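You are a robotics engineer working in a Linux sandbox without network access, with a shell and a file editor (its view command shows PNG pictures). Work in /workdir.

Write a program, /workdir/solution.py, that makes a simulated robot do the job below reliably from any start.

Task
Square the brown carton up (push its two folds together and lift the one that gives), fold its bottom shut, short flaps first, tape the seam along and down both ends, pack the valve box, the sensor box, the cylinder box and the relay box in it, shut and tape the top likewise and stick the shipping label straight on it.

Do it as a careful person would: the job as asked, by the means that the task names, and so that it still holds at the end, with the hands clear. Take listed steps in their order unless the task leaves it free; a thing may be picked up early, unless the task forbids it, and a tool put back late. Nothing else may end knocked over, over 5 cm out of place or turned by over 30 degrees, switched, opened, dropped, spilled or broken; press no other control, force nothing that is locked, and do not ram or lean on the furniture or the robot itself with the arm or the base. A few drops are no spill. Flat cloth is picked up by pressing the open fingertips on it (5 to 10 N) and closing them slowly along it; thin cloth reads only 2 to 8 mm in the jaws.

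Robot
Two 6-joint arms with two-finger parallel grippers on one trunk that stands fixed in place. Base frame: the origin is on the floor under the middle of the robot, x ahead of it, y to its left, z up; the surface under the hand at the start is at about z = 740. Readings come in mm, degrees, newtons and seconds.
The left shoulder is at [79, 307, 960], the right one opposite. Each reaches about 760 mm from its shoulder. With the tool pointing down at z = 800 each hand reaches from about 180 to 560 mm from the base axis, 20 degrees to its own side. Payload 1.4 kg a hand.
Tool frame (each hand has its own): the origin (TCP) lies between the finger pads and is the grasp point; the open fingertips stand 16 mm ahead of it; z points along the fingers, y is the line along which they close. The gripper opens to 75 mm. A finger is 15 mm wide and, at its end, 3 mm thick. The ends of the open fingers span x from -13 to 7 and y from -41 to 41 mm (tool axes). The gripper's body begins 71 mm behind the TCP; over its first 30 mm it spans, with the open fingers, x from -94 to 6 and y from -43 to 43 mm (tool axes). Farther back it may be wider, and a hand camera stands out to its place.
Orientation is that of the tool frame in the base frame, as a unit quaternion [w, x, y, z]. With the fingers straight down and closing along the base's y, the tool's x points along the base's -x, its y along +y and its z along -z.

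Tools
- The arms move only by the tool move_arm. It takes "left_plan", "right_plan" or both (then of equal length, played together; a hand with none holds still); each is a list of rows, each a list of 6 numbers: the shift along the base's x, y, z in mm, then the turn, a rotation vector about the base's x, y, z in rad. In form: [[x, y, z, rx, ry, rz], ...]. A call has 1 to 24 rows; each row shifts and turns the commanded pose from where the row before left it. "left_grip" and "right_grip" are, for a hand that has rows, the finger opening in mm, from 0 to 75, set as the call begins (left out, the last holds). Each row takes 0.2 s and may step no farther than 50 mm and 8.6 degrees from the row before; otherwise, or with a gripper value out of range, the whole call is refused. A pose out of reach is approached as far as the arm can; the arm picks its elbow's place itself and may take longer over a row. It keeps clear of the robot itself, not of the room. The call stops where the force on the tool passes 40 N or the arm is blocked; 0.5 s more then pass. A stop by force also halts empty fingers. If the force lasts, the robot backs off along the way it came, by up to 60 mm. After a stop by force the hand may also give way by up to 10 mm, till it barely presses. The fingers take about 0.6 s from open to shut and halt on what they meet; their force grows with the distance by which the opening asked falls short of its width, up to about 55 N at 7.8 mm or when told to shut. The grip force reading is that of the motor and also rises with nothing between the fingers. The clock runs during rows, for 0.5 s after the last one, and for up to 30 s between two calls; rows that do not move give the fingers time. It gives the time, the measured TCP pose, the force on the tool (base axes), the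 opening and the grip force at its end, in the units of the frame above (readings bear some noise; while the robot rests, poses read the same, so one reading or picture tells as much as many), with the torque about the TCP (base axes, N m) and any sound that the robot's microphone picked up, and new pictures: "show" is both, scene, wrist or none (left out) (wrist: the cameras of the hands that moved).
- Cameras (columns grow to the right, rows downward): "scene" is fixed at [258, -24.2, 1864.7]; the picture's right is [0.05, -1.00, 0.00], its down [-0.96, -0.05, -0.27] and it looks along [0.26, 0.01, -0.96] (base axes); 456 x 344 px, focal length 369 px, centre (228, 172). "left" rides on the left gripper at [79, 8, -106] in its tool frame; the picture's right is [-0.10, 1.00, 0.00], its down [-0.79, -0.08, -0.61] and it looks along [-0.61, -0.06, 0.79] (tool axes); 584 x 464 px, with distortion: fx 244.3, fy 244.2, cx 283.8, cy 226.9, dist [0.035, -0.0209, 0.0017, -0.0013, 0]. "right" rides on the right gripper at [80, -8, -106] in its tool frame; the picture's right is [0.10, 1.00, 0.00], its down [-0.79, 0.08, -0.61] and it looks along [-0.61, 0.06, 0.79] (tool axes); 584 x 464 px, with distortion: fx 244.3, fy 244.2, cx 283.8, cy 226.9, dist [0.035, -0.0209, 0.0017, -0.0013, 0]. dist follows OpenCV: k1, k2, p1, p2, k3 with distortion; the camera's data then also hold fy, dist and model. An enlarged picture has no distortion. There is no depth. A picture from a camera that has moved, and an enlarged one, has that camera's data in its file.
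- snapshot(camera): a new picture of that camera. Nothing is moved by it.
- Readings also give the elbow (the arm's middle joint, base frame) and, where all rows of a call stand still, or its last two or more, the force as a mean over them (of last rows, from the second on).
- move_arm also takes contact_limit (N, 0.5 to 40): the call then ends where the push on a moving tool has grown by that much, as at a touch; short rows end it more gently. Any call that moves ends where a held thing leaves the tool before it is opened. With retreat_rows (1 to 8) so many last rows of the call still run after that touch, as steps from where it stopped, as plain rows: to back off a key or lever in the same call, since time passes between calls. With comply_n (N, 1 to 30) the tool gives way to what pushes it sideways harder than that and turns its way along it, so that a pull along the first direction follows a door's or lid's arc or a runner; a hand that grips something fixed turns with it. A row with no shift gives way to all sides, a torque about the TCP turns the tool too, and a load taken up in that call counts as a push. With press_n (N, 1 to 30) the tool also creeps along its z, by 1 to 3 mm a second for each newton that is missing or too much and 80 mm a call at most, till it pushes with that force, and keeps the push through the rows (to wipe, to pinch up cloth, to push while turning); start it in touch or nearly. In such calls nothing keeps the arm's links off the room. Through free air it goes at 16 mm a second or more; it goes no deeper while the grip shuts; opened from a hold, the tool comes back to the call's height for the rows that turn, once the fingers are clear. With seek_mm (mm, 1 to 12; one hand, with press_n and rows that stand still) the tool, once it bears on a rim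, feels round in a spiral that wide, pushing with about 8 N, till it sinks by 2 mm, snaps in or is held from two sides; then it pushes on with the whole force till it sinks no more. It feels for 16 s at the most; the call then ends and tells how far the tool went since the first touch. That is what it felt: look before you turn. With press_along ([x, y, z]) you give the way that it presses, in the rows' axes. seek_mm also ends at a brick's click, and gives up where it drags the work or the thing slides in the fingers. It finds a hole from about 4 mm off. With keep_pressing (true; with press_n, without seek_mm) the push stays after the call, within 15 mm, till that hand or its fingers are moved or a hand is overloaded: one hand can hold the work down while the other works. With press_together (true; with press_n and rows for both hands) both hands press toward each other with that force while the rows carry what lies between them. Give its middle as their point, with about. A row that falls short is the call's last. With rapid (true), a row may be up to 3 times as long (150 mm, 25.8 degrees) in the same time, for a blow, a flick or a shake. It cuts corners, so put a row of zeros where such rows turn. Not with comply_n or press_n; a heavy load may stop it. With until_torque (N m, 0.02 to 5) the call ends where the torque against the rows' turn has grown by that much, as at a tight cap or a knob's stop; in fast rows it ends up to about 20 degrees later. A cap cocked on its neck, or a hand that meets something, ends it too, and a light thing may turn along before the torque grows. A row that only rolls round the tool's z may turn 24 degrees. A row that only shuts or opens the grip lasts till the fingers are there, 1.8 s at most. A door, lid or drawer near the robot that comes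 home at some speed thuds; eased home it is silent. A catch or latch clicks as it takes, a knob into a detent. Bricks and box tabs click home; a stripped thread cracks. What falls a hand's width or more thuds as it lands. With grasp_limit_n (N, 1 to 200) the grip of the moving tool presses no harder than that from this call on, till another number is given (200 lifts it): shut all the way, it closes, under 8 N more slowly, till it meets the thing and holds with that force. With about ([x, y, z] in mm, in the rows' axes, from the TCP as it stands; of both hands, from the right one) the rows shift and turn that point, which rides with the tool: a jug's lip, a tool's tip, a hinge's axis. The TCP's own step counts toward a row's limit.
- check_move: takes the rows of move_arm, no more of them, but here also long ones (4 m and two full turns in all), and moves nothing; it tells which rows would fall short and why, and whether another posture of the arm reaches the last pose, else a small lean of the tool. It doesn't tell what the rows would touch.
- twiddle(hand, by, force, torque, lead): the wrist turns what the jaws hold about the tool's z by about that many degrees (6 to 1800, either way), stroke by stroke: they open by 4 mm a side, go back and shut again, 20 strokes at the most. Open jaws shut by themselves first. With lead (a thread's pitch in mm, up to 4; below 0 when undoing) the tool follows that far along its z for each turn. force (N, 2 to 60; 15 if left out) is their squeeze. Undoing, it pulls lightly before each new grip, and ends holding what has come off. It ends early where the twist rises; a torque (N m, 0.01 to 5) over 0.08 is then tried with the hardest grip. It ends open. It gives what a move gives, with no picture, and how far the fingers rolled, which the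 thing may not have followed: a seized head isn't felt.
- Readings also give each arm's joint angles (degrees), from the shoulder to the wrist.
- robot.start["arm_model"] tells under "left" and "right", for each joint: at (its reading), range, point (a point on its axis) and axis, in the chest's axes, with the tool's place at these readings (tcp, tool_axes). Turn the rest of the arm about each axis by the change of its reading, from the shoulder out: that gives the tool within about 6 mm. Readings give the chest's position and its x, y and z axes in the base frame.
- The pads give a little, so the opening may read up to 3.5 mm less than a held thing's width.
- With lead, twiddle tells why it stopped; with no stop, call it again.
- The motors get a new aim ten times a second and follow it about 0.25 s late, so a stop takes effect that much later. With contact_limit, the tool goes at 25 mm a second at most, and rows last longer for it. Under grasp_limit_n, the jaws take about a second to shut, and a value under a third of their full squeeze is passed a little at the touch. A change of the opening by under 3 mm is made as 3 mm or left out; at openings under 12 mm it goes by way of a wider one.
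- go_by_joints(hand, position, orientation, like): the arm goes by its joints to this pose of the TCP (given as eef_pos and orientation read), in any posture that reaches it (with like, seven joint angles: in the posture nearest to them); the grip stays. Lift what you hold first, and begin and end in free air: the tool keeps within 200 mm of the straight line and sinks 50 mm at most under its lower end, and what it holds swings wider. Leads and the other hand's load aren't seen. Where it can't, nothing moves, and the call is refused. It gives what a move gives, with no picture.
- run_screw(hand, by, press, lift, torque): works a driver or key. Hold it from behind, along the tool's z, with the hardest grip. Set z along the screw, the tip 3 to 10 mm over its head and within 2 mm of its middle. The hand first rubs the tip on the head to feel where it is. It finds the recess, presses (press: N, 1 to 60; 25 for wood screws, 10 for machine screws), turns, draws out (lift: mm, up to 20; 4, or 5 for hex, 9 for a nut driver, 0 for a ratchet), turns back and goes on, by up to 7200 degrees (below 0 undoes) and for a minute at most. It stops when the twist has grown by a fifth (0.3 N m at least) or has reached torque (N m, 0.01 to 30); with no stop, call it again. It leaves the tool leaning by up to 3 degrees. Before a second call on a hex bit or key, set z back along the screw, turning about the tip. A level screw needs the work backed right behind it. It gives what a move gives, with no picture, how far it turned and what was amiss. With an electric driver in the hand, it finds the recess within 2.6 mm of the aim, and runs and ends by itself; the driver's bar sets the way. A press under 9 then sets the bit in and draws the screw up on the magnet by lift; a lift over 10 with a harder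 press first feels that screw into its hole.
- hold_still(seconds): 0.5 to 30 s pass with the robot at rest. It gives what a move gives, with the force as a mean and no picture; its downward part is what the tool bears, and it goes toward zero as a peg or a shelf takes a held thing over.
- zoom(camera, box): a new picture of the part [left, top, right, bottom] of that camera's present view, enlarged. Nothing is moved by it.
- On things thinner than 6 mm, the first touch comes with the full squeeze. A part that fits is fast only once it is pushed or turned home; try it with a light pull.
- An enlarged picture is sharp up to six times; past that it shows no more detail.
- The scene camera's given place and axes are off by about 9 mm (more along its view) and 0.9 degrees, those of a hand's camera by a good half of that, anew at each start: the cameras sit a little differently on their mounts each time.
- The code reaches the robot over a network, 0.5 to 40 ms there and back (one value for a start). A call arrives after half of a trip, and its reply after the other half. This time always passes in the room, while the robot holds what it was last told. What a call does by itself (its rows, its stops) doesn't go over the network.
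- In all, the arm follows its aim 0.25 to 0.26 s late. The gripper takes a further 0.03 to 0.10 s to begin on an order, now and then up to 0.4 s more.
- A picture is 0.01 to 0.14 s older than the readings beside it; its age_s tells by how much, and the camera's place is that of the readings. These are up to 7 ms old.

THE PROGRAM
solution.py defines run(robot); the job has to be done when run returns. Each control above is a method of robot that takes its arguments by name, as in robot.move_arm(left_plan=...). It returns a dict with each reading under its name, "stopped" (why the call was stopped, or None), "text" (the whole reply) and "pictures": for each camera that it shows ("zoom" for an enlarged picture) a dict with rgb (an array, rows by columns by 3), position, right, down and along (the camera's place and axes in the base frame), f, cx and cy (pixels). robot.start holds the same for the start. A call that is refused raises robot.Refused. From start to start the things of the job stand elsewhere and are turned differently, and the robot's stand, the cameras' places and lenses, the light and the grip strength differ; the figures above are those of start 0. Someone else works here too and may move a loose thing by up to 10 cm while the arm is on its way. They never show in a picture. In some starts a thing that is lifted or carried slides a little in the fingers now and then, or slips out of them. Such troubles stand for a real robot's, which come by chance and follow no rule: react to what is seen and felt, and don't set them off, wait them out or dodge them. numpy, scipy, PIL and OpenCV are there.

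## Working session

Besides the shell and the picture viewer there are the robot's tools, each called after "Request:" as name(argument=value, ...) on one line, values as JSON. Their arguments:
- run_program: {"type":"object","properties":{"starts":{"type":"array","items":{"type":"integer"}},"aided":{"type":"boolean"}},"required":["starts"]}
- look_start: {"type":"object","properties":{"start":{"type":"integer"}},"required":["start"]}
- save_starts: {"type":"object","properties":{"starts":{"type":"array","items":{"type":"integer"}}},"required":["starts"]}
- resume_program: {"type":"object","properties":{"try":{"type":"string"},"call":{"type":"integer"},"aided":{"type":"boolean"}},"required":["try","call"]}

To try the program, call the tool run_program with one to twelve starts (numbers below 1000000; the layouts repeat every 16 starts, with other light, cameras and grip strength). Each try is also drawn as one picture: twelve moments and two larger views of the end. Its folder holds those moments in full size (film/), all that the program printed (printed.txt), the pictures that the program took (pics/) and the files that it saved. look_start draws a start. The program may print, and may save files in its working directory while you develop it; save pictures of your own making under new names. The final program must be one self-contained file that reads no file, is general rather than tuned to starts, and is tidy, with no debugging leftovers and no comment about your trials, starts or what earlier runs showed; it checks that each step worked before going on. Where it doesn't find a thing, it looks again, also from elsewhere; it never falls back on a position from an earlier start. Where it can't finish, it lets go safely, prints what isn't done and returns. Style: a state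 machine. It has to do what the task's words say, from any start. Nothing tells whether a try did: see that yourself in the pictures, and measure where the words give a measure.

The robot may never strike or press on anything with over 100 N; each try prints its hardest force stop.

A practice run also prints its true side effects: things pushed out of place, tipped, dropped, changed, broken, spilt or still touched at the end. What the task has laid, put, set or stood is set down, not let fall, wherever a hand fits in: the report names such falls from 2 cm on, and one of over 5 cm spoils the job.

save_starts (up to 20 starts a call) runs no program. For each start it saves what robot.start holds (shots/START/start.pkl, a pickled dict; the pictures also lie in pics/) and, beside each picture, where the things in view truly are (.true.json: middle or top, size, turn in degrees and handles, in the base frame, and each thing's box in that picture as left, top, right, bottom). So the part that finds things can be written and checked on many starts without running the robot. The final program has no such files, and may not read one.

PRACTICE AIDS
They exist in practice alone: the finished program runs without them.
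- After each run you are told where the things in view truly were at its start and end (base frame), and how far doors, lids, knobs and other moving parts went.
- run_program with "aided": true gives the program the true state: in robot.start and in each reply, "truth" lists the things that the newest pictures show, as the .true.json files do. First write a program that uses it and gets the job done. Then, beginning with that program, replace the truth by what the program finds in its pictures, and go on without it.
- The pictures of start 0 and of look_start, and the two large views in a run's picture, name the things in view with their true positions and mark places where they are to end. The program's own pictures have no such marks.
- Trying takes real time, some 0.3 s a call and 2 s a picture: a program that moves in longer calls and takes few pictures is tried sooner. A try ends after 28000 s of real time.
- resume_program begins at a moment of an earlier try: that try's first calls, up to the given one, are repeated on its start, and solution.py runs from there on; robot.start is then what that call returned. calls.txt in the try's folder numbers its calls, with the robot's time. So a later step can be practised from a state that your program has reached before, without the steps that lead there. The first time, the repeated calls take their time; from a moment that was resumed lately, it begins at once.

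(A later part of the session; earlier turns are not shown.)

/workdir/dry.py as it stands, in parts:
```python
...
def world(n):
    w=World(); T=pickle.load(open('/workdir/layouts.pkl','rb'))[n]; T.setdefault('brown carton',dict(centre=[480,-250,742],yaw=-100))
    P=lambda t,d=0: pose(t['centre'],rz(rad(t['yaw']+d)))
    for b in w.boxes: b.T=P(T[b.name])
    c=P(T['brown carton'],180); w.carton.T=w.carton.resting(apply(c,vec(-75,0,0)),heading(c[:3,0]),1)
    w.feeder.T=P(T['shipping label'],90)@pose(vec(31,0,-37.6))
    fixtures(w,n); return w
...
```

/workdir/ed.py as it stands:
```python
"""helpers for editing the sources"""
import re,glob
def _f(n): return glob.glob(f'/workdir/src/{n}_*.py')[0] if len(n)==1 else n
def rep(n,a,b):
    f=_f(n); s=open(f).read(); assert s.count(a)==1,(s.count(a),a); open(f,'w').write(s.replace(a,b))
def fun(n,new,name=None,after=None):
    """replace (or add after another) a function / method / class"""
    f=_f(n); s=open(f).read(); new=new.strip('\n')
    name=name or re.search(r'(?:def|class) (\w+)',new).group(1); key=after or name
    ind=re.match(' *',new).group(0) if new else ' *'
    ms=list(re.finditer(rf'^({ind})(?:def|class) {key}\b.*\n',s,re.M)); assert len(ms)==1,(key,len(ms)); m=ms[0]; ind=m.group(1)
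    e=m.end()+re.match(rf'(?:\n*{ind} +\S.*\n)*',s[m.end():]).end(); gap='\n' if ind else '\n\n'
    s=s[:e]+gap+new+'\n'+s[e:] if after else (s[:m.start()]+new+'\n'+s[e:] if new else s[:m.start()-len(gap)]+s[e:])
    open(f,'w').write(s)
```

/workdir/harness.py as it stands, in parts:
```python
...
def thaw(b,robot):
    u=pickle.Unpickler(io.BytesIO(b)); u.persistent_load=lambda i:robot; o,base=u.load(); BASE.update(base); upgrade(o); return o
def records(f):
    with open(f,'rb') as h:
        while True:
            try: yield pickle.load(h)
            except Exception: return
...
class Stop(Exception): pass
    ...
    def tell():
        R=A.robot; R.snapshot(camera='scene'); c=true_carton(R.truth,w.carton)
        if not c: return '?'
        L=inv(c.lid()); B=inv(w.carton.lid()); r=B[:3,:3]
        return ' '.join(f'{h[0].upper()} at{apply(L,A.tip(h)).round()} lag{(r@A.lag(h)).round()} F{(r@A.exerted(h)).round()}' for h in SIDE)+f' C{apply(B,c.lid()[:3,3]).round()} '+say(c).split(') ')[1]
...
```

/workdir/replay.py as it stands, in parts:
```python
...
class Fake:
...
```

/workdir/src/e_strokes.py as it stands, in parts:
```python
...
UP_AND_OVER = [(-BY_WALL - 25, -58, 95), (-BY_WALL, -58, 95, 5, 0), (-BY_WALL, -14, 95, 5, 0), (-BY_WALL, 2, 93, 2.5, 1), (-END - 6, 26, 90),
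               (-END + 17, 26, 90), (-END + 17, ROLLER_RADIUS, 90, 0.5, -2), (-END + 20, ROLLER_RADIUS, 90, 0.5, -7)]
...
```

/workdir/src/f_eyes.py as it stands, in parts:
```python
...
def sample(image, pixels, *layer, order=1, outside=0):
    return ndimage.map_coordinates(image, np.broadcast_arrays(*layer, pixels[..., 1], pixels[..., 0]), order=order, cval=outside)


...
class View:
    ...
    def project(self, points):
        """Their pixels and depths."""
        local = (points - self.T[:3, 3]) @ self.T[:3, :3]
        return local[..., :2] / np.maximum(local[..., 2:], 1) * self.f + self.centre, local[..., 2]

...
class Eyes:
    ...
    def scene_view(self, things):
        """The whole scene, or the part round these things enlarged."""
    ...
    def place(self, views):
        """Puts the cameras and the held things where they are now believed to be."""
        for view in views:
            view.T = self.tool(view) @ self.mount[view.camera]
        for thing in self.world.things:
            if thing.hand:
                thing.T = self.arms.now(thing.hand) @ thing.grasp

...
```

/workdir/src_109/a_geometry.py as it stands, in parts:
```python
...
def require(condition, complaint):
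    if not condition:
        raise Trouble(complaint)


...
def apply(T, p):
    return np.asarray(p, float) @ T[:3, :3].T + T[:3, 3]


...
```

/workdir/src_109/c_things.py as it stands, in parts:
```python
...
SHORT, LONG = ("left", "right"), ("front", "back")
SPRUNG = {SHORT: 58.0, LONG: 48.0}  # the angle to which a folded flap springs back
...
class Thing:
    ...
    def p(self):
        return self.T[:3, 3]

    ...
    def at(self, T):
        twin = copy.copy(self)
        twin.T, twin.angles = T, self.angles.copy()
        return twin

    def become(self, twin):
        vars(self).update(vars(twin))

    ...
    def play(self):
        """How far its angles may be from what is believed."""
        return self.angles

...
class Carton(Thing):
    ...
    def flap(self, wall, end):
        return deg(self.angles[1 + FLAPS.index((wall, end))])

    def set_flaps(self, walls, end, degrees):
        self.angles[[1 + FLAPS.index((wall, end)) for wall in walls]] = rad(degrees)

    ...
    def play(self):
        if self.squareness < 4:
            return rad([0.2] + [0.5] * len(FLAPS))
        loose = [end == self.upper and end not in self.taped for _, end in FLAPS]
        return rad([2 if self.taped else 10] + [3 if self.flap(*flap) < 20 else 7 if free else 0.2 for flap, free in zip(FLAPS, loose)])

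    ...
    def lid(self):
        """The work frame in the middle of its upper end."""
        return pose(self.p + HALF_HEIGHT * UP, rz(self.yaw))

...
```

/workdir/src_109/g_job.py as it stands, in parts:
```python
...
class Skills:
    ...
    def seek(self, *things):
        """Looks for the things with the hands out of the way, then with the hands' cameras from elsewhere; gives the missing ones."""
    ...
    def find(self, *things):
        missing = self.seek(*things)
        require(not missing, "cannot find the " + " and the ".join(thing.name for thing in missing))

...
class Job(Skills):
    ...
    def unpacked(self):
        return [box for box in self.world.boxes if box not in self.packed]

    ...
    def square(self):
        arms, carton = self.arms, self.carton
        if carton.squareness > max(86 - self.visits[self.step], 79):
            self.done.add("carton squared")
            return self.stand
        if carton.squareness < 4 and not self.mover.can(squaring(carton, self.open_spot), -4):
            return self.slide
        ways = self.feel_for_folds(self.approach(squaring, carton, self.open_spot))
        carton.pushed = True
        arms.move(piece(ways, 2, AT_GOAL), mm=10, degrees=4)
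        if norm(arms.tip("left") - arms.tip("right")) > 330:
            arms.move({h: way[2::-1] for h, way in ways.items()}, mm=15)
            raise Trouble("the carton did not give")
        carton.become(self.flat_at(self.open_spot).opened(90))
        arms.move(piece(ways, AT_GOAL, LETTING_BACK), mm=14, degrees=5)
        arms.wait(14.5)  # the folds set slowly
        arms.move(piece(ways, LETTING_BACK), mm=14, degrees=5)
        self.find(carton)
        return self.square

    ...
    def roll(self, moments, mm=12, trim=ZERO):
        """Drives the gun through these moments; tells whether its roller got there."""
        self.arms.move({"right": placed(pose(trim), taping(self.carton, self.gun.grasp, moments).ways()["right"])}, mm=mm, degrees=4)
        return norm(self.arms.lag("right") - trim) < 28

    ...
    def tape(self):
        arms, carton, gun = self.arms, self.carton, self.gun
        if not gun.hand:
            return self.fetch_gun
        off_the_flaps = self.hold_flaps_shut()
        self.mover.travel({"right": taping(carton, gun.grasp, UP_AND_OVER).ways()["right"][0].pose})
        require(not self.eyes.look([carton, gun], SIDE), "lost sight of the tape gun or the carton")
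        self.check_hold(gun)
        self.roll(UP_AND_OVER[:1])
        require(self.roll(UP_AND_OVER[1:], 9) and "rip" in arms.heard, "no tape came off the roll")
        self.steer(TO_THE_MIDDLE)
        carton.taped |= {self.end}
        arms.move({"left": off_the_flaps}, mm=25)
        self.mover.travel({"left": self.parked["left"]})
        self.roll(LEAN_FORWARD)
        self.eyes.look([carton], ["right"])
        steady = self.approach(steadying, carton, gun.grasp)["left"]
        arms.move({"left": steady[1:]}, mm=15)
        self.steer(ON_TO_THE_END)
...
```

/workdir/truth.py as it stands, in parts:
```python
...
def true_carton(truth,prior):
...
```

```bash
cd /workdir && sed -n 105,225p src/c_things.py; grep -n "def reconsider" -A28 src/f_eyes.py
```

```text
        """Its shape in its own frame, as balls (x, y, z, radius)."""
        found = []
        for part in self.parts():
            radius = max(part.half.min(), 12)
            rows = [np.linspace(-1, 1, len(fractions(h / radius - 0.2))) * max(h - radius, 0) for h in part.half]
            found += [[*p, 1.15 * radius] for p in apply(part.pose, list(itertools.product(*rows)))]
        return np.array(found)


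class Carton(Thing):
    """x runs to the left wall, y to the back wall, z to the top; the angles are the walls' and then the flaps'."""
    name, grain, turns, hollow = "carton", 12.0, range(-90, 90, 5), 55.0

    def __init__(self):
        super().__init__()
        self.angles, self.pushed, self.taped = rad([2.0] + [0.0] * len(FLAPS)), False, frozenset()

    @property
    def squareness(self):
        return deg(self.angles[0])

    @property
    def quarters(self):
        """How it is rolled: 0 upright, 1 on its front wall, 2 bottom up, 3 on its back wall."""
        return round(np.arctan2(self.T[2, 1], self.T[2, 2]) / (np.pi / 2)) % 4

    @property
    def upper(self):
        return BOTTOM if self.quarters == 2 else TOP

    def wall_at(self, pair, hand):
        """The wall of this pair that is on that hand's side; the far one counts as the left hand's."""
        return pair[(hand == "right") != (pair == LONG and self.upper == BOTTOM)]

    def flap(self, wall, end):
        return deg(self.angles[1 + FLAPS.index((wall, end))])

    def set_flaps(self, walls, end, degrees):
        self.angles[[1 + FLAPS.index((wall, end)) for wall in walls]] = rad(degrees)

    def parts(self):
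        c, s = np.cos(self.angles[0]), np.sin(self.angles[0])
        walls = {"left": (HALF_LENGTH * AHEAD, vec(s, c, 0), HALF_WIDTH), "right": (-HALF_LENGTH * AHEAD, vec(-s, -c, 0), HALF_WIDTH),
                 "front": (HALF_WIDTH * vec(c, -s, 0), -LEFTWARD, HALF_LENGTH), "back": (HALF_WIDTH * vec(-c, s, 0), LEFTWARD, HALF_LENGTH)}
        parts = []
        for wall, (middle, out, half) in walls.items():
            plate = pose(middle + out * BOARD / 2, np.column_stack([cross(UP, out), UP, out]))
            parts.append(Part(f"{wall} wall", "brown", plate, vec(half, HINGE[wall], BOARD / 2)))
            for end in (TOP, BOTTOM):
                R = rx(-end * rad(self.flap(wall, end)))
                swung = pose(end * (HINGE[wall] * LEFTWARD + FLAP / 2 * R[:, 1]), R)
                parts.append(Part(f"{wall} flap {end}", "brown", plate @ swung, vec(half - 3, FLAP / 2, BOARD / 2)))
        return parts

    def bent(self, changes):
        twin = self.opened(self.squareness + deg(changes[0]))
        twin.angles[1:] += changes[1:]
        return twin

    def play(self):
        if self.squareness < 4:
            return rad([0.2] + [0.5] * len(FLAPS))
        loose = [end == self.upper and end not in self.taped for _, end in FLAPS]
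        return rad([2 if self.taped else 10] + [3 if self.flap(*flap) < 20 else 7 if free else 0.2 for flap, free in zip(FLAPS, loose)])

    def shapes(self):
        if self.quarters == 1 and self.flap("left", BOTTOM) < 30:
            return [(0, self.opened(degrees)) for degrees in (2, 14, 30, 45, 60, 75, 90) if self.pushed or degrees == 2]
        sprung = self.at(self.T)
        sprung.set_flaps(LONG, self.upper, min(self.flap("front", self.upper), SPRUNG[LONG]))
        sprung.taped -= {self.upper}
        tipped = [(0.08, self.at(self.resting(self.p, self.yaw, self.quarters + roll))) for roll in (-1, 1) if self.flap("left", TOP) < 30]
        return [(0, self), (0.02, sprung), *tipped]

    def at_rest(self):
        T = super().at_rest()
        return self.resting(T[:3, 3], heading(T[:3, 0]), 1 if self.T is None else self.quarters)

    def resting(self, xy, yaw, quarters, lift=0.0):
        """Its pose there, so rolled, with its lowest edge that far over the table."""
        roll = quarters * np.pi / 2
        depth = max(HALF_HEIGHT * np.cos(roll), -(HINGE["front"] + FLAP) * np.cos(roll))
        depth += (HALF_WIDTH * np.sin(self.angles[0]) + BOARD) * abs(np.sin(roll))
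        return pose(vec(xy[0], xy[1], TABLE + depth + lift), rz(yaw) @ rx(roll))

    def flight(self, spot, roll=1):
        """Its poses from here to the spot, rolling on by that many quarters."""
        swing = wrap(heading(spot[:3, 0]) - self.yaw)
        steps = [(t, 14 * roll) for t in np.linspace(0, 1, 7)] + [(1, -4)]
        return [self.resting(self.p + t * (spot[:3, 3] - self.p), self.yaw + t * swing, self.quarters + t * roll, lift) for t, lift in steps]

    def opened(self, degrees):
        """The carton on the same front wall, with its short walls raised so far."""
        def front(angle):
            return HALF_WIDTH * vec(np.cos(angle), -np.sin(angle), 0)
        twin = self.at(self.T @ pose(front(self.angles[0]) - front(rad(degrees))))
        twin.angles[0] = rad(degrees)
        return twin

    def lid(self):
        """The work frame in the middle of its upper end."""
        return pose(self.p + HALF_HEIGHT * UP, rz(self.yaw))

    def fold(self):
        """The work frame on the table under its left fold, while it lies on its front wall."""
        p = self.p + (HALF_LENGTH + HALF_WIDTH * np.cos(self.angles[0])) * self.T[:3, 0]
        return pose(vec(p[0], p[1], TABLE), rz(self.yaw))


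class Box(Thing):
    """Once it is packed, stowed is its pose in the frame of the carton's lid."""
    squeeze, weight, grain, turns, swivel, slides = 25, 0.9, 6.0, range(-90, 90, 10), 22.0, ()

    def __init__(self, name):
        super().__init__()
        self.name, self.colour, self.half = name, BOXES[name][0], vec(*BOXES[name][1:]) / 2
        self.stowed = None

    @property
    def width(self):
        return 2 * self.half[1]
377:    def reconsider(self, thing, views, reach):
378-        """Takes the guess at the thing's shape and place, or at how it sits in the fingers, that agrees best with the pictures."""
379-        def merit(cost, guess):
380-            thing.become(guess.at(guess.T))
381-            self.loosen(thing)
382-            self.fit(views, self.world.known(), keep=False)
383-            return self.agreement[thing] - cost
384-        believed = thing.at(thing.T)
385-        guesses = [(-0.03, believed), *(believed.slipped() if thing.hand else believed.shapes())]
386-        if not thing.hand and self.search(thing, views, reach):
387-            guesses.append((0.03, thing.at(thing.T)))
388-        best = max(guesses, key=lambda guess: merit(*guess))[1]
389-        if thing.dropped and not thing.hand:
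390-            best = max(self.perched(best), key=lambda guess: merit(0.05 * (guess.perch != best.perch) - 0.3 * self.can_lie(guess), guess))
391-        thing.become(best)
392-        self.loosen(thing)
393-
394-    def look(self, things, hands=(), everywhere=False):
395-        """Looks with the scene camera and these hands' cameras; gives those of the things that it does not find."""
396-        if hands:
397-            self.arms.wait()
398-        self.place([self.overview])
399-        views = [self.scene_view(() if everywhere else things), *map(self.hand_view, hands)]
400-        self.place(views)
401-        self.latest = {view.camera: view for view in views}
402-        for hand in SIDE:
403-            slot = self.slot[hand + " arm"]
404-            self.cov[slot, slot] += np.diag(vec(*rad([0.1, 0.1, 0.1, 0.3, 0.3, 0.3]), 0.3, 0.3, 0.3) ** 2)
405-        missing = [thing for thing in things if thing.T is None and not self.search(thing, views, np.inf)]
```

```bash
cd /workdir && sed -n 262,290p src/g_job.py; grep -n "def fold_short_flaps" -A75 src/g_job.py; grep -n "SPRUNG" src/*.py; grep -n "def holding_shut" -A16 src/e_strokes.py; cat harness.py | head -120 | cut -c1-200
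```

```text
        if self.flat_spot is not None:
            self.seek(self.gun, *self.unpacked())
            self.find(self.carton)
        if self.spot is not None:
            self.clear_zone()
            if self.astray() * self.mishaps[self.step] > 1 and self.mover.can(carrying(self.carton, self.spot, 0), -4):
                self.carry(self.spot, 0)

    def unpacked(self):
        return [box for box in self.world.boxes if box not in self.packed]

    def astray(self):
        """How far the carton stands from its spot; up to 1 does no harm as a rule."""
        return span(self.carton.T, self.on_spot(self.spot, self.carton.quarters).T, 18, 5)

    # ---- getting ready

    def survey(self):
        for things in ([self.carton, self.world.feeder, *self.world.boxes], [self.gun]):
            self.park()
            require(self.eyes.find_table(), "cannot find the back of the table")  # more exactly the second time
            self.find(*things)
        places = range(400, 500, 10), range(-270, -60, 20)
        self.standing_spot = first_spot(spots_around(430, -130, 118, *places, (106, 112, 118)), self.good_for_standing, "fold the flaps")
        self.taping_spot = first_spot(spots_around(455, -150, 128, *places, (125, 128, 131)), self.good_for_taping, "tape the carton")
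        self.packing_spot = first_spot(spots_around(440, -230, 112, *places, (104, 112, 120)), self.good_for_packing, "pack the carton")
        folds = range(330, 540, 15), range(-270, 40, 20), range(76, 125, 8)
        self.open_spot = first_spot(spots_around(450, min(self.world.left - 330, -70), 92, *folds), self.good_for_opening, "stand the carton up")
        self.flat_spot = first_spot(spots_around(*self.open_spot[:2, 3], 92, *folds), self.good_for_squaring, "square the carton")
491:    def fold_short_flaps(self):
492-        for hand in SIDE:
493-            if hand not in self.folded:
494-                self.approach(folding, self.carton, SHORT, [hand])
495-                self.fold(SHORT, hand, 112)
496-                self.folded.add(hand)
497-        return self.crease
498-
499-    def crease(self):
500-        """A short flap springs back too far for the long ones to pass, unless it is once pinched flat against its wall.
501-
502-        The last pinch also draws the carton to where it is taped.
503-        """
504-        arms, carton = self.arms, self.carton
505-        wall = "right" if "left" in self.creased else "left"
506-        for box in self.packed:
507-            distance = -32 * SIDE[wall]
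508-            if in_the_sweep(box, wall) > -3 and self.visits[self.step] < 6 and self.mover.can(nudging(carton, box, distance), -4):
509-                self.nudge(box, distance)
510-                return self.crease
511-        aim_off = pose(R=rz(rad(3.5 if self.packed else -5)))  # a full carton lags; an empty one is kicked round by the flap that is let go
512-        goal = self.on_spot(self.taping_spot @ aim_off, carton.quarters) if wall == "right" else None
513-        way = self.approach(creasing, carton, wall, goal)["right"]
514-        arms.move({"right": way[1:4]}, mm=12)
515-        pinched = arms.grip("right", 0)
516-        flat = 4.5 < pinched < 12
517-        if flat and goal:
518-            self.spot, carton.T = self.taping_spot, self.on_spot(self.taping_spot, carton.quarters).T
519-            arms.move({"right": way[4]}, mm=10, degrees=3)
520-        elif flat:
521-            arms.wait(2)
522-        arms.grip("right", 60)
523-        arms.move({"right": way[5:] if flat else way[2::-1]}, mm=22)
524-        if pinched < 4.5 and self.mishaps[self.step] % 2:
525-            self.folded.discard(wall)
526-            self.state = self.fold_short_flaps
527-        if pinched > 12 and self.packed:  # a box must be in its way after all
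528-            box = max(self.packed, key=lambda box: in_the_sweep(box, wall))
529-            box.stowed = shifted(box.stowed, SIDE[wall] * max(3 - in_the_sweep(box, wall), 0) * ALONG)
530-        require(flat, f"the {wall} flap was not pinched flat")
531-        carton.set_flaps([wall], self.end, 94)
532-        self.creased.add(wall)
533-        return self.crease if wall == "left" else self.fold_long_flaps
534-
535-    def nudge(self, box, distance):
536-        ways = self.approach(nudging, self.carton, box, distance)
537-        self.arms.move(piece(ways, 1, 4), mm=20)
538-        before = self.arms.tip("right")
539-        self.arms.move(piece(ways, 4, 7), mm=8)
540-        box.stowed = shifted(box.stowed, ((self.arms.tip("right") - before) @ self.carton.T[:3, 0]) * ALONG)
541-        self.arms.move(piece(ways, 7), mm=25)
542-        self.look_inside(box)
543-
544-    def press_short_flaps(self):
545-        """A creased flap that has been lifted since jams the long ones, but only needs pushing down again."""
546-        for wall in SHORT:
547-            way = self.approach(creasing, self.carton, wall)["right"]
548-            self.arms.move({"right": way[1:4] + way[2::-1]}, mm=14)
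549-        return self.fold_long_flaps
550-
551-    def fold_long_flaps(self):
552-        self.approach(folding, self.carton, LONG, SIDE)
553-        self.fold(LONG, "left", 94)
554-        self.arms.move(folding(self.carton, LONG, SIDE, TO_THE_FLAP[:1]).ways(self.chosen), mm=20)
555-        self.fold(LONG, "right", 94)
556-        self.find(self.carton)
557-        self.done.add("top shut" if self.end == TOP else "bottom shut")
558-        return self.fetch_gun
559-
560-    # ---- taping
561-
562-    def fetch_gun(self):
563-        gun = self.gun
564-        require(self.can_tape(self.carton, 0), "the carton stands badly for taping")
565-        if gun.edge:
566-            self.lay_gun_flat()
src/c_things.py:8:SPRUNG = {SHORT: 58.0, LONG: 48.0}  # the angle to which a folded flap springs back
src/c_things.py:174:        sprung.set_flaps(LONG, self.upper, min(self.flap("front", self.upper), SPRUNG[LONG]))
src/g_job.py:307:        halfway.set_flaps(["left"], carton.upper, SPRUNG[SHORT])
src/g_job.py:485:            carton.set_flaps([carton.wall_at(pair, hand)], self.end, min(got / 2, SPRUNG[pair]))
src/g_job.py:489:        carton.set_flaps([carton.wall_at(pair, hand)], self.end, SPRUNG[pair])
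243:def holding_shut(carton):
244-    """The left hand's open fingers shut both long flaps and hold them."""
245-    def make(lean):
246-        return {"left": [Push(touching(vec(62, 0, z), -UP, pointing(lean, 180), ALONG).pose, force)
247-                         for z, force in ((72, ZERO), (32, -6 * UP), (0, vec(-3.5, 0, -15.5)))]}
248-    return Stroke("hold the flaps shut", carton.lid(), choices((45, 53, 37)), make, {"left": 60}, ignore=("carton",))
249-
250-
251-# ---- tape: moments are (along, height, the handle's slope, push along, push up) of the roller's axis
252-
253-BY_WALL = END + ROLLER_RADIUS
254-UP_AND_OVER = [(-BY_WALL - 25, -58, 95), (-BY_WALL, -58, 95, 5, 0), (-BY_WALL, -14, 95, 5, 0), (-BY_WALL, 2, 93, 2.5, 1), (-END - 6, 26, 90),
255-               (-END + 17, 26, 90), (-END + 17, ROLLER_RADIUS, 90, 0.5, -2), (-END + 20, ROLLER_RADIUS, 90, 0.5, -7)]
256-TO_THE_MIDDLE = [(along, ROLLER_RADIUS, slope, 0, -7) for along, slope in ((-70, 88), (-42, 86), (-18, 85))]
257-LEAN_FORWARD = [(along, ROLLER_RADIUS, 36, 0, -7) for along in (0, 25)]
258-ON_TO_THE_END = [(along, ROLLER_RADIUS, 36, 0, -7) for along in (32, 60, 88, 103)]
259-OVER_THE_EDGE = [(END - 6, ROLLER_RADIUS, 36), (BY_WALL, 13, 36), (BY_WALL + 7, 8, 36), (BY_WALL + 7, -5, 36)]
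"""dev harness: logging, recording, resuming"""
import sys,os,pickle,time,glob,traceback,io; sys.path[:0]=['/workdir/src','/workdir']
import g_job as J
from g_job import *
from truth import *
import facts
_log=None
def log(*a,**k):
    global _log
    _log=_log or open('log.txt','a',buffering=1); print(*a,file=_log)
STD=('taken','time','left_','right_','chest','left joints allow','right joints allow','stops so far')
class Spy:
    def __init__(s,robot):
        s.r=robot; s.start=robot.start; s.Refused=robot.Refused; s.n=0; s.truth={}; s.ever={}; s.job=None; s.npic=0; s.rec=open('rec.pkl','wb'); s.take(robot.start)
    def take(s,r):
        if r.get('truth'): s.truth={t['name']:t for t in r['truth']}; s.ever.update(s.truth); s.since={**getattr(s,'since',{}),**s.truth}
    def __getattr__(s,name):
        if name.startswith('__') or name=='since': raise AttributeError(name)
        f=getattr(s.r,name)
        def g(**k):
            r=f(**k); s.n+=1
            if name not in ('zoom','snapshot'): s.since={}
            s.take(r)
            ex=[l for l in r['text'].split('\n') if not l.startswith(STD) and 'times; it has' not in l and l.strip()]
            if ex: log(f'   [{s.n}] !{name}:',' | '.join(ex))
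            for c,p in (r.get('pictures') or {}).items():
                s.npic+=1; s.dump('pic',dict(call=name,args=k,key=c,pic={**p,'rgb':cv2.imencode('.png',p['rgb'])[1].tobytes()}))
            return r
        return g
    def dump(s,kind,d): pickle.dump((kind,s.n,d),s.rec); s.rec.flush()
class LogArms(Arms):
    def play(s,paths,*a,**k):
        try: Arms.play(s,paths,*a,**k)
        finally:
            f=sys._getframe(1)
            while f.f_code.co_name in('move','drive','travel','go','roll','steer'): f=f.f_back
            w=s.robot.job.world; c=true_carton(s.robot.truth,w.carton) if s.robot.truth else None; t=say(c); same=t==getattr(s,'_t','?'); s._t=t
            x=''
            if w.gun.hand and c and 'red tape gun' in s.robot.truth and 'right' in paths:
                g=w.gun.at(s.now('right')@w.gun.grasp); L=inv(c.lid()); x=f' roller goal{apply(inv(w.carton.lid())@s.aim("right")@w.gun.grasp,ROLLER).round()} true{apply(L@true_thing(s.robot.truth,g).
            if f.f_code.co_name=='push':
                v=f.f_back.f_locals; x=' N%.1f got%.0f lever%.0f'%(v['newtons'],*s.robot.job.on_flap(v['pair'],v['hand']))
            log(f'   [{s.robot.n}] {f.f_code.co_name} t{s.reply["time"]:.0f}',*[f"{h[0].upper()} lag{s.lag(h).round()} F{s.exerted(h,s.goal[h].at).round()} g{s.opening(h)}" for h in paths],x,'' if sam
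class P(pickle.Pickler):
    def persistent_id(s,o): return 'robot' if isinstance(o,Spy) else None
    def reducer_override(s,o):
        if isinstance(o,View): return (object.__new__,(View,),{**{k:v for k,v in vars(o).items() if k not in('rgb','maps','light','blank')},'light':Shape(o.light.shape)})
        return NotImplemented
class Shape:
    def __init__(s,shape): s.shape=shape
def freeze(o): b=io.BytesIO(); P(b).dump((o,dict(BASE))); return b.getvalue()
def thaw(b,robot):
    u=pickle.Unpickler(io.BytesIO(b)); u.persistent_load=lambda i:robot; o,base=u.load(); BASE.update(base); upgrade(o); return o
def records(f):
    with open(f,'rb') as h:
        while True:
            try: yield pickle.load(h)
            except Exception: return
def watch(E):
    look=E.look
    def logged(s,things,hands=(),*a,**k):
        R=s.robot; things=list(things); t0=time.process_time(); R.dump('look',dict(job=freeze(R.job),things=[t.name for t in things],hands=list(hands),a=a,k=k,state=R.job.state.__name__))
        out=look(s,things,hands,*a,**k); R.dump('seen',dict(truth=R.since,reply={k:v for k,v in s.arms.reply.items() if k!='pictures'}))
        log(f'   [{R.n}] look',''.join(h[0] for h in hands),f'cpu{time.process_time()-t0:.1f}',*[f'{t.name} {say(t)}'+(' MISSING' if t in out else '')+(f' err {wrong(t,true_thing(R.since,t))}' if R.si
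        return out
    E.look=logged
    fit,search=E.fit,E.search
    def fit2(s,*a,**k):
        out=fit(s,*a,**k)
        if out and not k: log('      refuted',*[t.name+' %d/%d'%s.tally[t.name] for t in out])
        return out
    def search2(s,t,*a):
        out=search(s,t,*a); log(f'      search {t.name} {s.score:.2f} {say(t) if out else None}'); return out
    E.fit,E.search=fit2,search2
    fp=E.find_packed
    def fp2(s,b):
        out=fp(s,b); t=s.robot.truth.get(b.name); log(f'      packed {b.name} {out} {b.stowed[:3,3].round()}',t and f"true {apply(inv(s.world.carton.lid()),t['centre']).round()} y{wrap(t['yaw']-deg(s.
    E.find_packed=fp2
    sh=E.bare
    def sh2(s,c,p):
        out=sh(s,c,p); log(f'      tape {c}',','.join(f'{x:.0f}' for x in (100*s.score).filled(-1))); return out
    E.bare=sh2
    rc=E.reconsider
    def rc2(s,t,*a):
        was=say(t); g=s.agreement[t]; rc(s,t,*a); log(f'      reconsider {t.name} {g:.2f}', 'same' if say(t)==was else f'{was} -> {say(t)}',getattr(t,'half',''))
    E.reconsider=rc2
def upgrade(j):
    if not hasattr(j,'parked'): j.parked=dict(PARKED)
    for t in j.world.things+[j.world.board]: t.perch=getattr(t,'perch',0.)
    if not hasattr(j,'taken_with'):
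        j.taken_with={t:t.grasp for t in j.world.things}; j.carton.taped=frozenset([-1] if 'bottom taped' in j.done else [])
        for t in j.world.things: t.dropped=t.borrowed=False; t.home=None
        j.gun.home=j.gun_home; j.packed=list(j.world.boxes) if 'boxes packed' in j.done else j.packed
        for b in j.packed: b.T=None
class Stop(Exception): pass
def frozen(run,call,kind='state',robot=None):
    d=[d for k,n,d in records(glob.glob(f'/workdir/runs/{run}/rec.pkl')[0]) if k==kind and n<=call][-1]; return thaw(d['job'],robot)
def stepwise(job,say,rows=2):
    """from now on plays a few rows at a time and logs say()"""
    A=job.arms
    def play(s,paths,*a,**k):
        n=max(map(len,paths.values()))
        if k.get('rapid'): return Arms.play(s,paths,*a,**k)
        for i in range(0,n,rows): Arms.play(s,{h:p[i:i+rows] or p[-1:] for h,p in paths.items()},*a,**k); log(f'   [{s.robot.n}]',say())
    LogArms.play=play
def play(robot,resume=None,until=None,mishaps=99,then=None,first=None):
    """resume=(try, call); until=(state name, end)"""
    R=Spy(robot); E=J.Eyes; watch(E); t0=time.time()
    def said(*a): log('!!',*a); print(*a)
    J.print=said
    def wrap_state(name,f):
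        def g(s):
            R.dump('state',dict(job=freeze(s),state=name)); log(f'== [{R.n}] {name} t{s.arms.reply["time"]:.0f} wall{time.time()-t0:.0f} pics{R.npic}')
            if until in((name,s.end),name) or sum(s.mishaps.values())-m0>=mishaps: raise Stop
            return f(s)
        g.__name__=name; return g
    import inspect,re
    for name in set(re.findall(r'self\.(\w+)(?![\w(.\[])',''.join(l for l in inspect.getsourcelines(Job)[0] if ' return ' in l),re.M))|{'survey','turn_over'}:
        if callable(getattr(Job,name,None)): setattr(Job,name,wrap_state(name,getattr(Job,name)))
    if resume:
```

```bash
cd /workdir && cat replay.py | cut -c1-220; ls runs/*/rec.pkl | sed 's/runs\///;s/\/rec.pkl//' | tail -60 | tr '\n' ' '; sed -n 436,446p src/f_eyes.py; nproc
```

```text
"""replays a recorded look offline: j,views,d = setup(run,call)"""
import sys; sys.path[:0]=['/workdir/src','/workdir']
from harness import *
class Fake:
    class Refused(Exception): pass
    def __init__(s,pics): s.pics=pics; s.job=None
    def nxt(s):
        d=s.pics.pop(0); p=dict(d['pic']); p['rgb']=cv2.imdecode(np.frombuffer(p['rgb'],np.uint8),1); return {'pictures':{d['key']:p}}
    def snapshot(s,camera): return s.nxt()
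    def zoom(s,camera,box): return s.nxt()
    def hold_still(s,seconds): return s.after or s.job.arms.reply
def setup(run,call):
    """call: the number on the look's log line"""
    rs=list(records(f'/workdir/runs/{run}/rec.pkl'))
    e=[i for i,(k,n,d) in enumerate(rs) if k=='seen' and n==call][0]; b=max(i for i in range(e) if rs[i][0]=='look')
    R=Fake([d for k,n,d in rs[b:e] if k=='pic']); d=rs[b][2]; j=thaw(d['job'],R); R.job=j; j.eyes.unused=[]; R.after=rs[e][2].get('reply'); R.truth=rs[e][2]['truth']
    things=[t for n in d['things'] for t in j.world.things if t.name==n]
    return j,things,d
def relook(run,call):
    j,things,d=setup(run,call); out=j.eyes.look(things,d['hands'],*d['a'],**d['k']); T=j.arms.robot.truth
    print(run,call,*[f'{t.name} {say(t)}'+(' MISSING' if t in out else '')+(f' err {wrong(t,true_thing(T,t))}' if T and t.T is not None else '')+' %d/%d;'%j.eyes.tally.get(t.name,(0,0)) for t in things]); return j
090_start23 090_start24 090_start27 090_start31 091_start16 091_start20 091_start22 091_start23 091_start24 091_start25 091_start26 091_start28 091_start29 091_start30 092_start16 093_start16 095_start34 095_start35 095_start36 095_start37 095_start38 095_start39 095_start40 095_start41 095_start42 095_start43 095_start44 095_start45 097_start46 097_start47 097_start48 097_start49 097_start50 097_start51 097_start52 097_start53 097_start54 097_start55 097_start56 097_start57 099_start58 100_start58 100_start59 100_start61 100_start62 104_start72 104_start75 104_start81 105_start68 105_start71 105_start74 105_start80 106_start72 106_start75 106_start76 106_start80 107_start75 108_start75 110_start88 110_start92     def share(self, camera, colour, points):
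        """How much of that colour these points (in the frame of the carton's lid) show in the camera's last picture."""
        view = self.latest[camera]
        flaps = [block for block in self.world.carton.blocks() for wall in SHORT if block[0] == f"carton {wall} flap {TOP}"]
        shown = np.where(view.hidden(self.arms.offset, flaps), np.nan, np.minimum(view.maps[COLOURS.index(colour)], 1))
        values = sample(shown, view.project(apply(self.world.carton.lid(), points))[0], order=0, outside=np.nan)
        return np.nansum(values, axis=-1) / np.maximum(np.isfinite(values).sum(-1), values.shape[-1] / 2)

    def find_packed(self, box):
        """Finds a packed box's top in the right hand's last picture, near where it was put; tells whether it is there."""
        def cover(alongs, acrosses):
2
```

```bash
cd /workdir && cat > e.py <<'E'
from ed import *
fun('f','''
    def gaping(self):
        """Whether a broad dark gap shows between the long flaps in the scene camera's last picture."""
        view = self.latest["scene"]
        points = apply(self.world.carton.lid(), [[(along, across, 0) for across in range(-60, 61, 2)] for along in range(-24, 25, 8)])
        red = sample(view.rgb[..., 0], view.project(points)[0], outside=1.0)
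        self.score = np.median(np.sort(red)[:, 7] / np.median(red, axis=1))
        return np.median((red < 0.6 * np.median(red, axis=1, keepdims=True)).sum(1)) > 7
''',after='find_packed')
E
./py e.py; grep -n "^def sample" -A8 src/*.py; cat > gapes.py <<'E'
"""the gap test on recorded looks"""
from replay import *
import multiprocessing as mp
def f(run):
    rs=list(records(f'runs/{run}/rec.pkl')); out=[]
    for b,(k,n,d) in enumerate(rs):
        if k=='look' and d['things']==['carton'] and not d['hands'] and d['state'] not in('survey','slide','square','stand'):
            e=next(i for i in range(b,len(rs)) if rs[i][0]=='seen')
            R=Fake([x for k,n,x in rs[b:e] if k=='pic']); j=thaw(d['job'],R); R.job=j; E=j.eyes
            v=E.scene_view(()); E.place([v]); E.latest={'scene':v}
            c=true_carton(rs[e][2]['truth'],j.carton); g=E.gaping()
            out.append((d['state'],round(min(c.flap(w,c.upper) for w in LONG)) if c else -1,round(float(E.score),2),bool(g),run,rs[e][1]))
    return out
if __name__=='__main__':
    runs=sorted(os.path.basename(d) for a in sys.argv[1:] for d in glob.glob(f'runs/{a}_*') if os.path.exists(d+'/rec.pkl'))
    with mp.get_context('fork').Pool(2) as p: r=sum(p.map(f,runs,1),[])
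    for s in sorted({x[0] for x in r}):
        q=sorted((x for x in r if x[0]==s),key=lambda x:x[2]); print(s,len(q),'gaping',sum(x[3] for x in q))
        for x in (q if len(q)<9 else q[:4]+q[-4:]): print('    ',*x[1:])
E
./py gapes.py 095 097 100 104 105 106 110
```

```text
src/f_eyes.py:14:def sample(image, pixels, *layer, order=1, outside=0):
src/f_eyes.py-15-    return ndimage.map_coordinates(image, np.broadcast_arrays(*layer, pixels[..., 1], pixels[..., 0]), order=order, cval=outside)
src/f_eyes.py-16-
src/f_eyes.py-17-
src/f_eyes.py-18-def circle(n):
src/f_eyes.py-19-    return np.array([[np.cos(a), np.sin(a)] for a in 2 * np.pi * fractions(n)])
src/f_eyes.py-20-
src/f_eyes.py-21-
src/f_eyes.py-22-@functools.cache
check_label 31 gaping 0
     -1 0.85 False 100_start58 568
     -1 0.9 False 097_start48 563
     -1 0.9 False 110_start88 634
     -1 0.91 False 097_start50 535
     -1 0.96 False 097_start54 540
     -1 0.97 False 095_start35 498
     -1 0.97 False 095_start43 516
     -1 0.97 False 100_start59 522
check_tape 66 gaping 0
     -1 0.91 False 095_start36 279
     -1 0.92 False 100_start58 212
     -1 0.92 False 100_start62 192
     -1 0.93 False 095_start34 196
     -1 0.98 False 095_start43 487
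     -1 0.98 False 097_start57 511
     -1 0.98 False 106_start72 607
     -1 0.98 False 110_start88 601
crease 4 gaping 0
     -1 0.7 False 106_start76 449
     -1 0.72 False 106_start76 414
     -1 0.72 False 106_start76 537
     -1 0.73 False 106_start76 492
fetch_gun 3 gaping 3
     -1 0.08 True 095_start36 186
     -1 0.09 True 095_start36 210
     -1 0.16 True 106_start72 189
fold_long_flaps 66 gaping 66
     -1 0.08 True 095_start35 124
     -1 0.09 True 095_start34 140
     -1 0.09 True 095_start36 163
     -1 0.12 True 097_start47 150
     -1 0.52 True 095_start38 454
     -1 0.55 True 095_start42 544
     -1 0.57 True 097_start56 462
     -1 0.59 True 106_start80 462
pack 17 gaping 1
     0 0.58 True 095_start34 315
     0 0.63 False 095_start40 344
     -2 0.73 False 095_start42 397
     0 0.73 False 110_start88 308
     0 0.82 False 095_start37 241
     -1 0.82 False 095_start39 368
     0 0.84 False 106_start72 423
     -1 0.87 False 100_start58 290
return_gun 3 gaping 0
     -1 0.97 False 106_start75 568
     -1 0.97 False 106_start75 606
     -1 0.97 False 106_start75 644
tape 5 gaping 5
     -1 0.22 True 110_start92 258
     53 0.23 True 110_start92 200
     -1 0.23 True 110_start92 317
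     -1 0.23 True 110_start92 376
     -1 0.29 True 097_start53 177
```

```bash
cd /workdir && cat > e.py <<'E'
from ed import *
rep('f','red < 0.6 * np.median','red < 0.72 * np.median')
rep('c','''        sprung = self.at(self.T)
        sprung.set_flaps(LONG, self.upper, min(self.flap("front", self.upper), SPRUNG[LONG]))
        sprung.taped -= {self.upper}
''','')
rep('c','(0.02, sprung), *tipped]','(0.02, self.sprung()), *tipped]')
fun('c','''
    def sprung(self):
        """The carton with its upper long flaps held by nothing."""
        twin = self.at(self.T)
        for wall in LONG:
            twin.set_flaps([wall], self.upper, min(self.flap(wall, self.upper), SPRUNG[LONG]))
        twin.taped -= {self.upper}
        return twin
''',after='opened')
fun('g','''
    def find_carton(self):
        """Also sees whether flaps that were shut have sprung up again, which its outline does not tell."""
        self.find(self.carton)
        if self.eyes.gaping():
            self.carton.become(self.carton.sprung())
''',after='find')
rep('g','''            self.seek(self.gun, *self.unpacked())
            self.find(self.carton)
''','''            self.seek(self.gun, *self.unpacked())
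            self.find_carton()
''')
rep('g','''        self.find(carton)
        if min(carton.flap(wall, self.end)''','''        self.find_carton()
        if min(carton.flap(wall, self.end)''')
rep('g','''        require(self.roll(UP_AND_OVER[1:], 9) and "rip" in arms.heard, "no tape came off the roll")
''','''        require(self.roll(UP_AND_OVER[1:], 9), "the roller did not get over the first edge")
        require("rip" in arms.heard, "no tape came off the roll")
''')
E
./py e.py; grep -n "def become" -A6 src/c_things.py; grep -n "    def at(" -A6 src/c_things.py; sed -n 119,140p harness.py | cut -c1-200; cat > solution.py <<'E'
import sys; sys.path.insert(0,'/workdir')
from harness import play
def run(robot): play(robot,resume=('110_start92',163),mishaps=4)
E
```

```text
70:    def become(self, twin):
71-        vars(self).update(vars(twin))
72-
73-    def bent(self, changes):
74-        twin = self.at(self.T)
75-        twin.angles += changes
76-        return twin
65:    def at(self, T):
66-        twin = copy.copy(self)
67-        twin.T, twin.angles = T, self.angles.copy()
68-        return twin
69-
70-    def become(self, twin):
71-        vars(self).update(vars(twin))
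        if callable(getattr(Job,name,None)): setattr(Job,name,wrap_state(name,getattr(Job,name)))
    if resume:
        d=[d for kind,n,d in records(glob.glob(f'/workdir/runs/{resume[0]}*/rec.pkl')[0]) if kind=='state' and n==resume[1]][0]
        job=thaw(d['job'],R); R.n=resume[1]; upgrade(job)
    else:
        arms,world=LogArms(R),World(); job=Job(arms,world,E(R,arms,world))
    R.job=job; m0=sum(job.mishaps.values())
    try:
        if first: first(job)
        job.run()
    except Stop:
        if then: then(job)
    except Exception: log(traceback.format_exc()); print('CRASH')
    log(f'== [{R.n}] end t{job.arms.reply["time"]:.0f} wall{time.time()-t0:.0f} pics{R.npic}')
def trace(job,state,rows=2):
    """stepwise log of the fingertips in the true carton's frame for the slow moves"""
    A=job.arms; w=job.world
    def tell():
        R=A.robot; R.snapshot(camera='scene'); c=true_carton(R.truth,w.carton)
        if not c: return '?'
        L=inv(c.lid()); B=inv(w.carton.lid()); r=B[:3,:3]
        return ' '.join(f'{h[0].upper()} at{apply(L,A.tip(h)).round()} lag{(r@A.lag(h)).round()} F{(r@A.exerted(h)).round()}' for h in SIDE)+f' C{apply(B,c.lid()[:3,3]).round()} '+say(c).split(') ')[1
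```

Request:
resume_program(try="110_start92", call=163, aided=true)

```text
start 92: the program ran to its end; ended at 893 s after 442 calls; force stops 0; side effects: none; picture: runs/111_start92/film.png
truly, at the start (base frame, mm): valve box middle [367.0, -83.0, 758.0], turned 2.0 degrees; brown carton inside top [493.0, -249.0, 818.0], turned -103.0 degrees; sensor box middle [655.0, 177.0, 754.0], turned -132.0 degrees; cylinder box middle [367.0, 45.0, 756.0], turned 129.0 degrees; relay box middle [461.0, 177.0, 757.0], turned 39.0 degrees; shipping label middle [497.0, -13.0, 815.0], turned -59.0 degrees; brown carton front bottom flap middle [450.0, -239.0, 742.0], turned to 0.0 degrees (shut 90.0, open 0.0); brown carton left bottom flap middle [462.0, -206.0, 748.0], turned to 0.0 degrees (shut 90.0, open 0.0); brown carton back bottom flap middle [415.0, -385.0, 751.0], turned to 0.0 degrees (shut 90.0, open 0.0); brown carton right bottom flap middle [411.0, -420.0, 744.0], turned to -0.0 degrees (shut 90.0, open 0.0); label feeder middle [524.0, 3.0, 777.0], turned -59.0 degrees; brown carton left wall middle [545.0, -225.0, 748.0], turned to 2.0 degrees (shut 90.0, open 0.0); brown carton back wall middle [502.0, -405.0, 751.0], turned to 178.0 degrees (shut 90.0, open 0.0); brown carton left top flap middle [627.0, -245.0, 748.0], turned to 0.0 degrees (shut 90.0, open 0.0); brown carton front top flap middle [623.0, -280.0, 742.0], turned to 0.0 degrees (shut 90.0, open 0.0); brown carton back top flap middle [588.0, -426.0, 751.0], turned to 0.0 degrees (shut 90.0, open 0.0)
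truly, at the end (base frame, mm): brown carton middle [488.0, -142.0, 792.0], turned -52.0 degrees; shipping label middle [402.0, -213.0, 845.0], turned -138.0 degrees
truly, parts that move: brown carton front bottom flap turns from 90 (shut) to 0 (open) degrees: 0 at the start, -0.1 to 90.5 on the way, 90 at the end; brown carton left bottom flap turns from 90 (shut) to 0 (open) degrees: 0 at the start, 0 to 172 on the way, 89.7 at the end; brown carton back bottom flap turns from 90 (shut) to 0 (open) degrees: 0 at the start, -9.7 to 90.5 on the way, 90 at the end; brown carton right bottom flap turns from 90 (shut) to 0 (open) degrees: -0 at the start, -0 to 172 on the way, 89.7 at the end; brown carton left wall turns from 90 (shut) to 0 (open) degrees: 2 at the start, 2 to 135 on the way, 87.4 at the end; brown carton back wall turns from 90 (shut) to 0 (open) degrees: 178 at the start, 45 to 178 on the way, 92.6 at the end; brown carton left top flap turns from 90 (shut) to 0 (open) degrees: 0 at the start, 0 to 172 on the way, 99.5 at the end; brown carton front top flap turns from 90 (shut) to 0 (open) degrees: 0 at the start, -0.7 to 90.6 on the way, 90.5 at the end
tape: the tape gun has slid in the fingers
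all done
```

```bash
cd /workdir && ./py build.py; awk '/== \[.*peel_label/{f=1} f' runs/111_start92/log.txt | cut -c1-330; grep -n "def fit" -A62 src/f_eyes.py | cut -c1-170
```

```text
2607 lines
== [575] peel_label t849 wall613 pics108
   [576] approach t853 L lag[ 1.  3. -2.] F[ 3. -1. -1.] g29.8  
   [577] approach t856 R lag[-3.  2. -2.] F[-1. -0. -3.] g74.8  
      search feeder 0.61 (524,6,777) y35
      reconsider feeder 0.64 same 
   [580] look l cpu1.0 feeder (527,4,777) y31 err [2.6 0.8 0.1] [ 0.1  0.1 -0.2] 112/175;
   [581] peel_label t859 L lag[ 1.  2. -2.] F[ 2. -1. -0.] g29.8  | (430,-191,792) y128 roll-0 sq87 lb90 rb99 fb91 bb91 lt100 rt98 ft90 bt90
   [582] grip t860 L lag[-0.  3. -5.] F[ 2. -1. -1.] g0.2  
   [583] peel_label t863 L lag[-0. -0.  1.] F[ 0. -0.  0.] g0.2  
== [583] stick_label t863 wall623 pics110
   [584] look  cpu0.2 label (472,-2,869) y33 err [1.9 1.3 1. ] [-0.   0.   3.3] 39/39;
   [585] approach t868 R lag[ 1. -2.  1.] F[-0. -0.  1.] g0.0 L lag[ 1.  2. -3.] F[0. 1. 0.] g0.2  
   [589] look lr cpu0.5 carton (427,-189,793) y127 roll0 sq87 lb91 rb99 fb91 bb91 lt92 rt95 ft90 bt90 err [-2.7  2.   0.6] [-0.2 -0.1 -0.9] 279/285; label (396,-211,889) y-56 err [0.4 3.6 0.4] [ 0.   0.  -1.8] 22/22;
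   [590] approach t870 L lag[-1. -1.  7.] F[ 0. -1.  1.] g0.2 R lag[ 2. -3.  1.] F[ 0. -1.  0.] g0.0  | (429,-191,792) y128 roll0 sq87 lb91 rb90 fb91 bb91 lt100 rt98 ft90 bt90
   [591] stick_label t874 L lag[-3.  1. -8.] F[-0.  0. -0.] g0.2 R lag[ 2. -0. -0.] F[ 0. -0. -7.] g0.0  
   [592] let_go t875 L lag[-3.  1. -8.] F[-0.  0. -0.] g12.2  
   [593] stick_label t876 L lag[-1.  1.  1.] F[-0.  1.  0.] g12.2 R lag[ 2. -1. -0.] F[ 0. -0. -7.] g0.0  
   [594] park t880 L lag[ 0.  3. -2.] F[-0.  2. -6.] g12.2  
   [595] stick_label t881 R lag[-1. -1. -2.] F[ 0. -0.  0.] g0.0  
== [595] press_label t881 wall645 pics114
   [596] approach t882 R lag[-1. -1. -2.] F[ 0. -0. -0.] g0.0  
   [599] look r cpu0.4 carton (427,-190,793) y126 roll-0 sq88 lb91 rb99 fb91 bb91 lt92 rt95 ft90 bt90 err [-1.9  1.   0.8] [ 0.2  0.1 -1.2] 224/234; label (401,-212,845) y-49 err [-1.5  1.4  0.2] [ 0.2  0.1 -1.1] 50/50;
   [601] press_label t890 R lag[-1. -1. -2.] F[ 1.  0. -1.] g0.0  | (429,-191,792) y128 roll-0 sq87 lb91 rb99 fb91 bb91 lt100 rt98 ft90 bt90
== [601] check_label t890 wall651 pics116
   [602] park t892 R lag[-1. -3. -2.] F[-1. -1. -3.] g0.0  | ?
   [603] look  cpu0.2 carton (427,-190,792) y126 roll0 sq87 lb91 rb99 fb91 bb91 lt92 rt95 ft90 bt90 err ? 361/362;
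   [604] look  cpu0.2 label (400,-211,845) y-49 err [-2.2  1.7 -0.1] [ 0.  -0.  -1.2] 50/50;
== [604] return_gun t892 wall654 pics118
   [605] look  cpu0.2 tape gun (514,-644,769) y16 err ? 93/97;
!! all done
== [605] end t892 wall654 pics119
318:    def fit(self, views, things, keep=True):
319-        """Gives the things whose outlines disagree with the pictures; the fit is kept only if there are none."""
320-        prior, moved = np.linalg.inv(self.cov), np.zeros(len(self.cov))
321-        self.place(views)
322-        tips = [view.find_fingertips(self.tool(view)) if view.camera in SIDE else [] for view in views]
323-        for reach in (28, 20, 14, 9, 5, 3, 1, 0):
324-            weights, pull, seen, agreed = prior.copy(), -prior @ moved, Counter(), Counter()
325-            for view, found in zip(views, tips):
326-                for thing, slopes, misses, noise in self.measure(view, found, things, reach):
327-                    good, misses = np.isfinite(misses), np.nan_to_num(misses)
328-                    weight = good * min(1, 12 / max(good.sum(), 1)) / ((noise + reach / 4) ** 2 + misses ** 2 / 2)
329-                    weights += slopes.T * weight @ slopes
330-                    pull += slopes.T * weight @ misses
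331-                    seen[thing] += len(good)
332-                    agreed[thing] += good.sum()
333-            step = np.linalg.solve(weights, pull)
334-            moved += step
335-            self.shift(step)
336-            self.place(views)
337-        self.tally = {thing.name: (agreed[thing], seen[thing]) for thing in things if seen[thing]}
338-        self.agreement = {thing: (agreed[thing] + 3) / (seen[thing] + 4) for thing in things}
339-        refuted = [thing for thing in things if agreed[thing] < 0.6 * seen[thing] - 5]
340-        if refuted or not keep:
341-            self.shift(-moved)
342-            self.place(views)
343-        else:
344-            self.cov = np.linalg.inv(weights)
345-        return refuted
346-
347-    # ---- searching
348-
349-    def search(self, thing, views, reach):
350-        """Tries the thing at every place within reach and every turn; takes the best if it is good enough."""
351-        start = thing.at(thing.at_rest())
352-        grid = np.array([[x, y, start.p[2]] for x in np.arange(*thing.range_x, thing.grain) for y in np.arange(-850, 450, thing.grain)])
353-        grid = grid[(norm(grid - start.p, axis=1) < reach) & self.world.before_board(grid)]
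354-        others = Room(self.world.blocks(), ignore=(thing.name, "table"))
355-        grid = grid[thing.dropped | (block_gaps(others.poses, others.halves, np.insert(grid, 3, 0, axis=1)).min(0) > 0)]
356-        lookalikes = ("board", "feeder label")[:2 - thing.dropped] if thing in self.world.boxes else ()
357-        unwanted = [block for block in self.world.blocks() if block[0] in lookalikes]
358-        tries = (found for view in views for found in view.matches(start, grid, view.hidden(self.arms.offset, unwanted)))
359-        score, twin = max(tries, key=lambda found: found[0], default=(0, None))
360-        self.score = score
361-        if score > 0.34:
362-            thing.become(twin)
363-        return score > 0.34
364-
365-    def perched(self, thing):
366-        """The fallen thing on the table, on a box and on the feeder, each looking the same to the scene camera."""
367-        ray = self.overview.T[:3, 3] - thing.p
368-        for perch in (0, 32, 2 * Feeder.height):
369-            twin = thing.at(shifted(thing.T, (perch - thing.perch) * ray / ray[2]))
370-            twin.perch = perch
371-            yield twin
372-
373-    def can_lie(self, thing):
374-        room = Room(self.world.blocks(), ignore=(thing.name, "carton"))
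375-        return room.gap(vec(*thing.p, 8)[None]) > 0 > room.gap(vec(*(thing.p - (thing.height + 8) * UP), 4)[None])
376-
377-    def reconsider(self, thing, views, reach):
378-        """Takes the guess at the thing's shape and place, or at how it sits in the fingers, that agrees best with the pictures."""
379-        def merit(cost, guess):
380-            thing.become(guess.at(guess.T))
```

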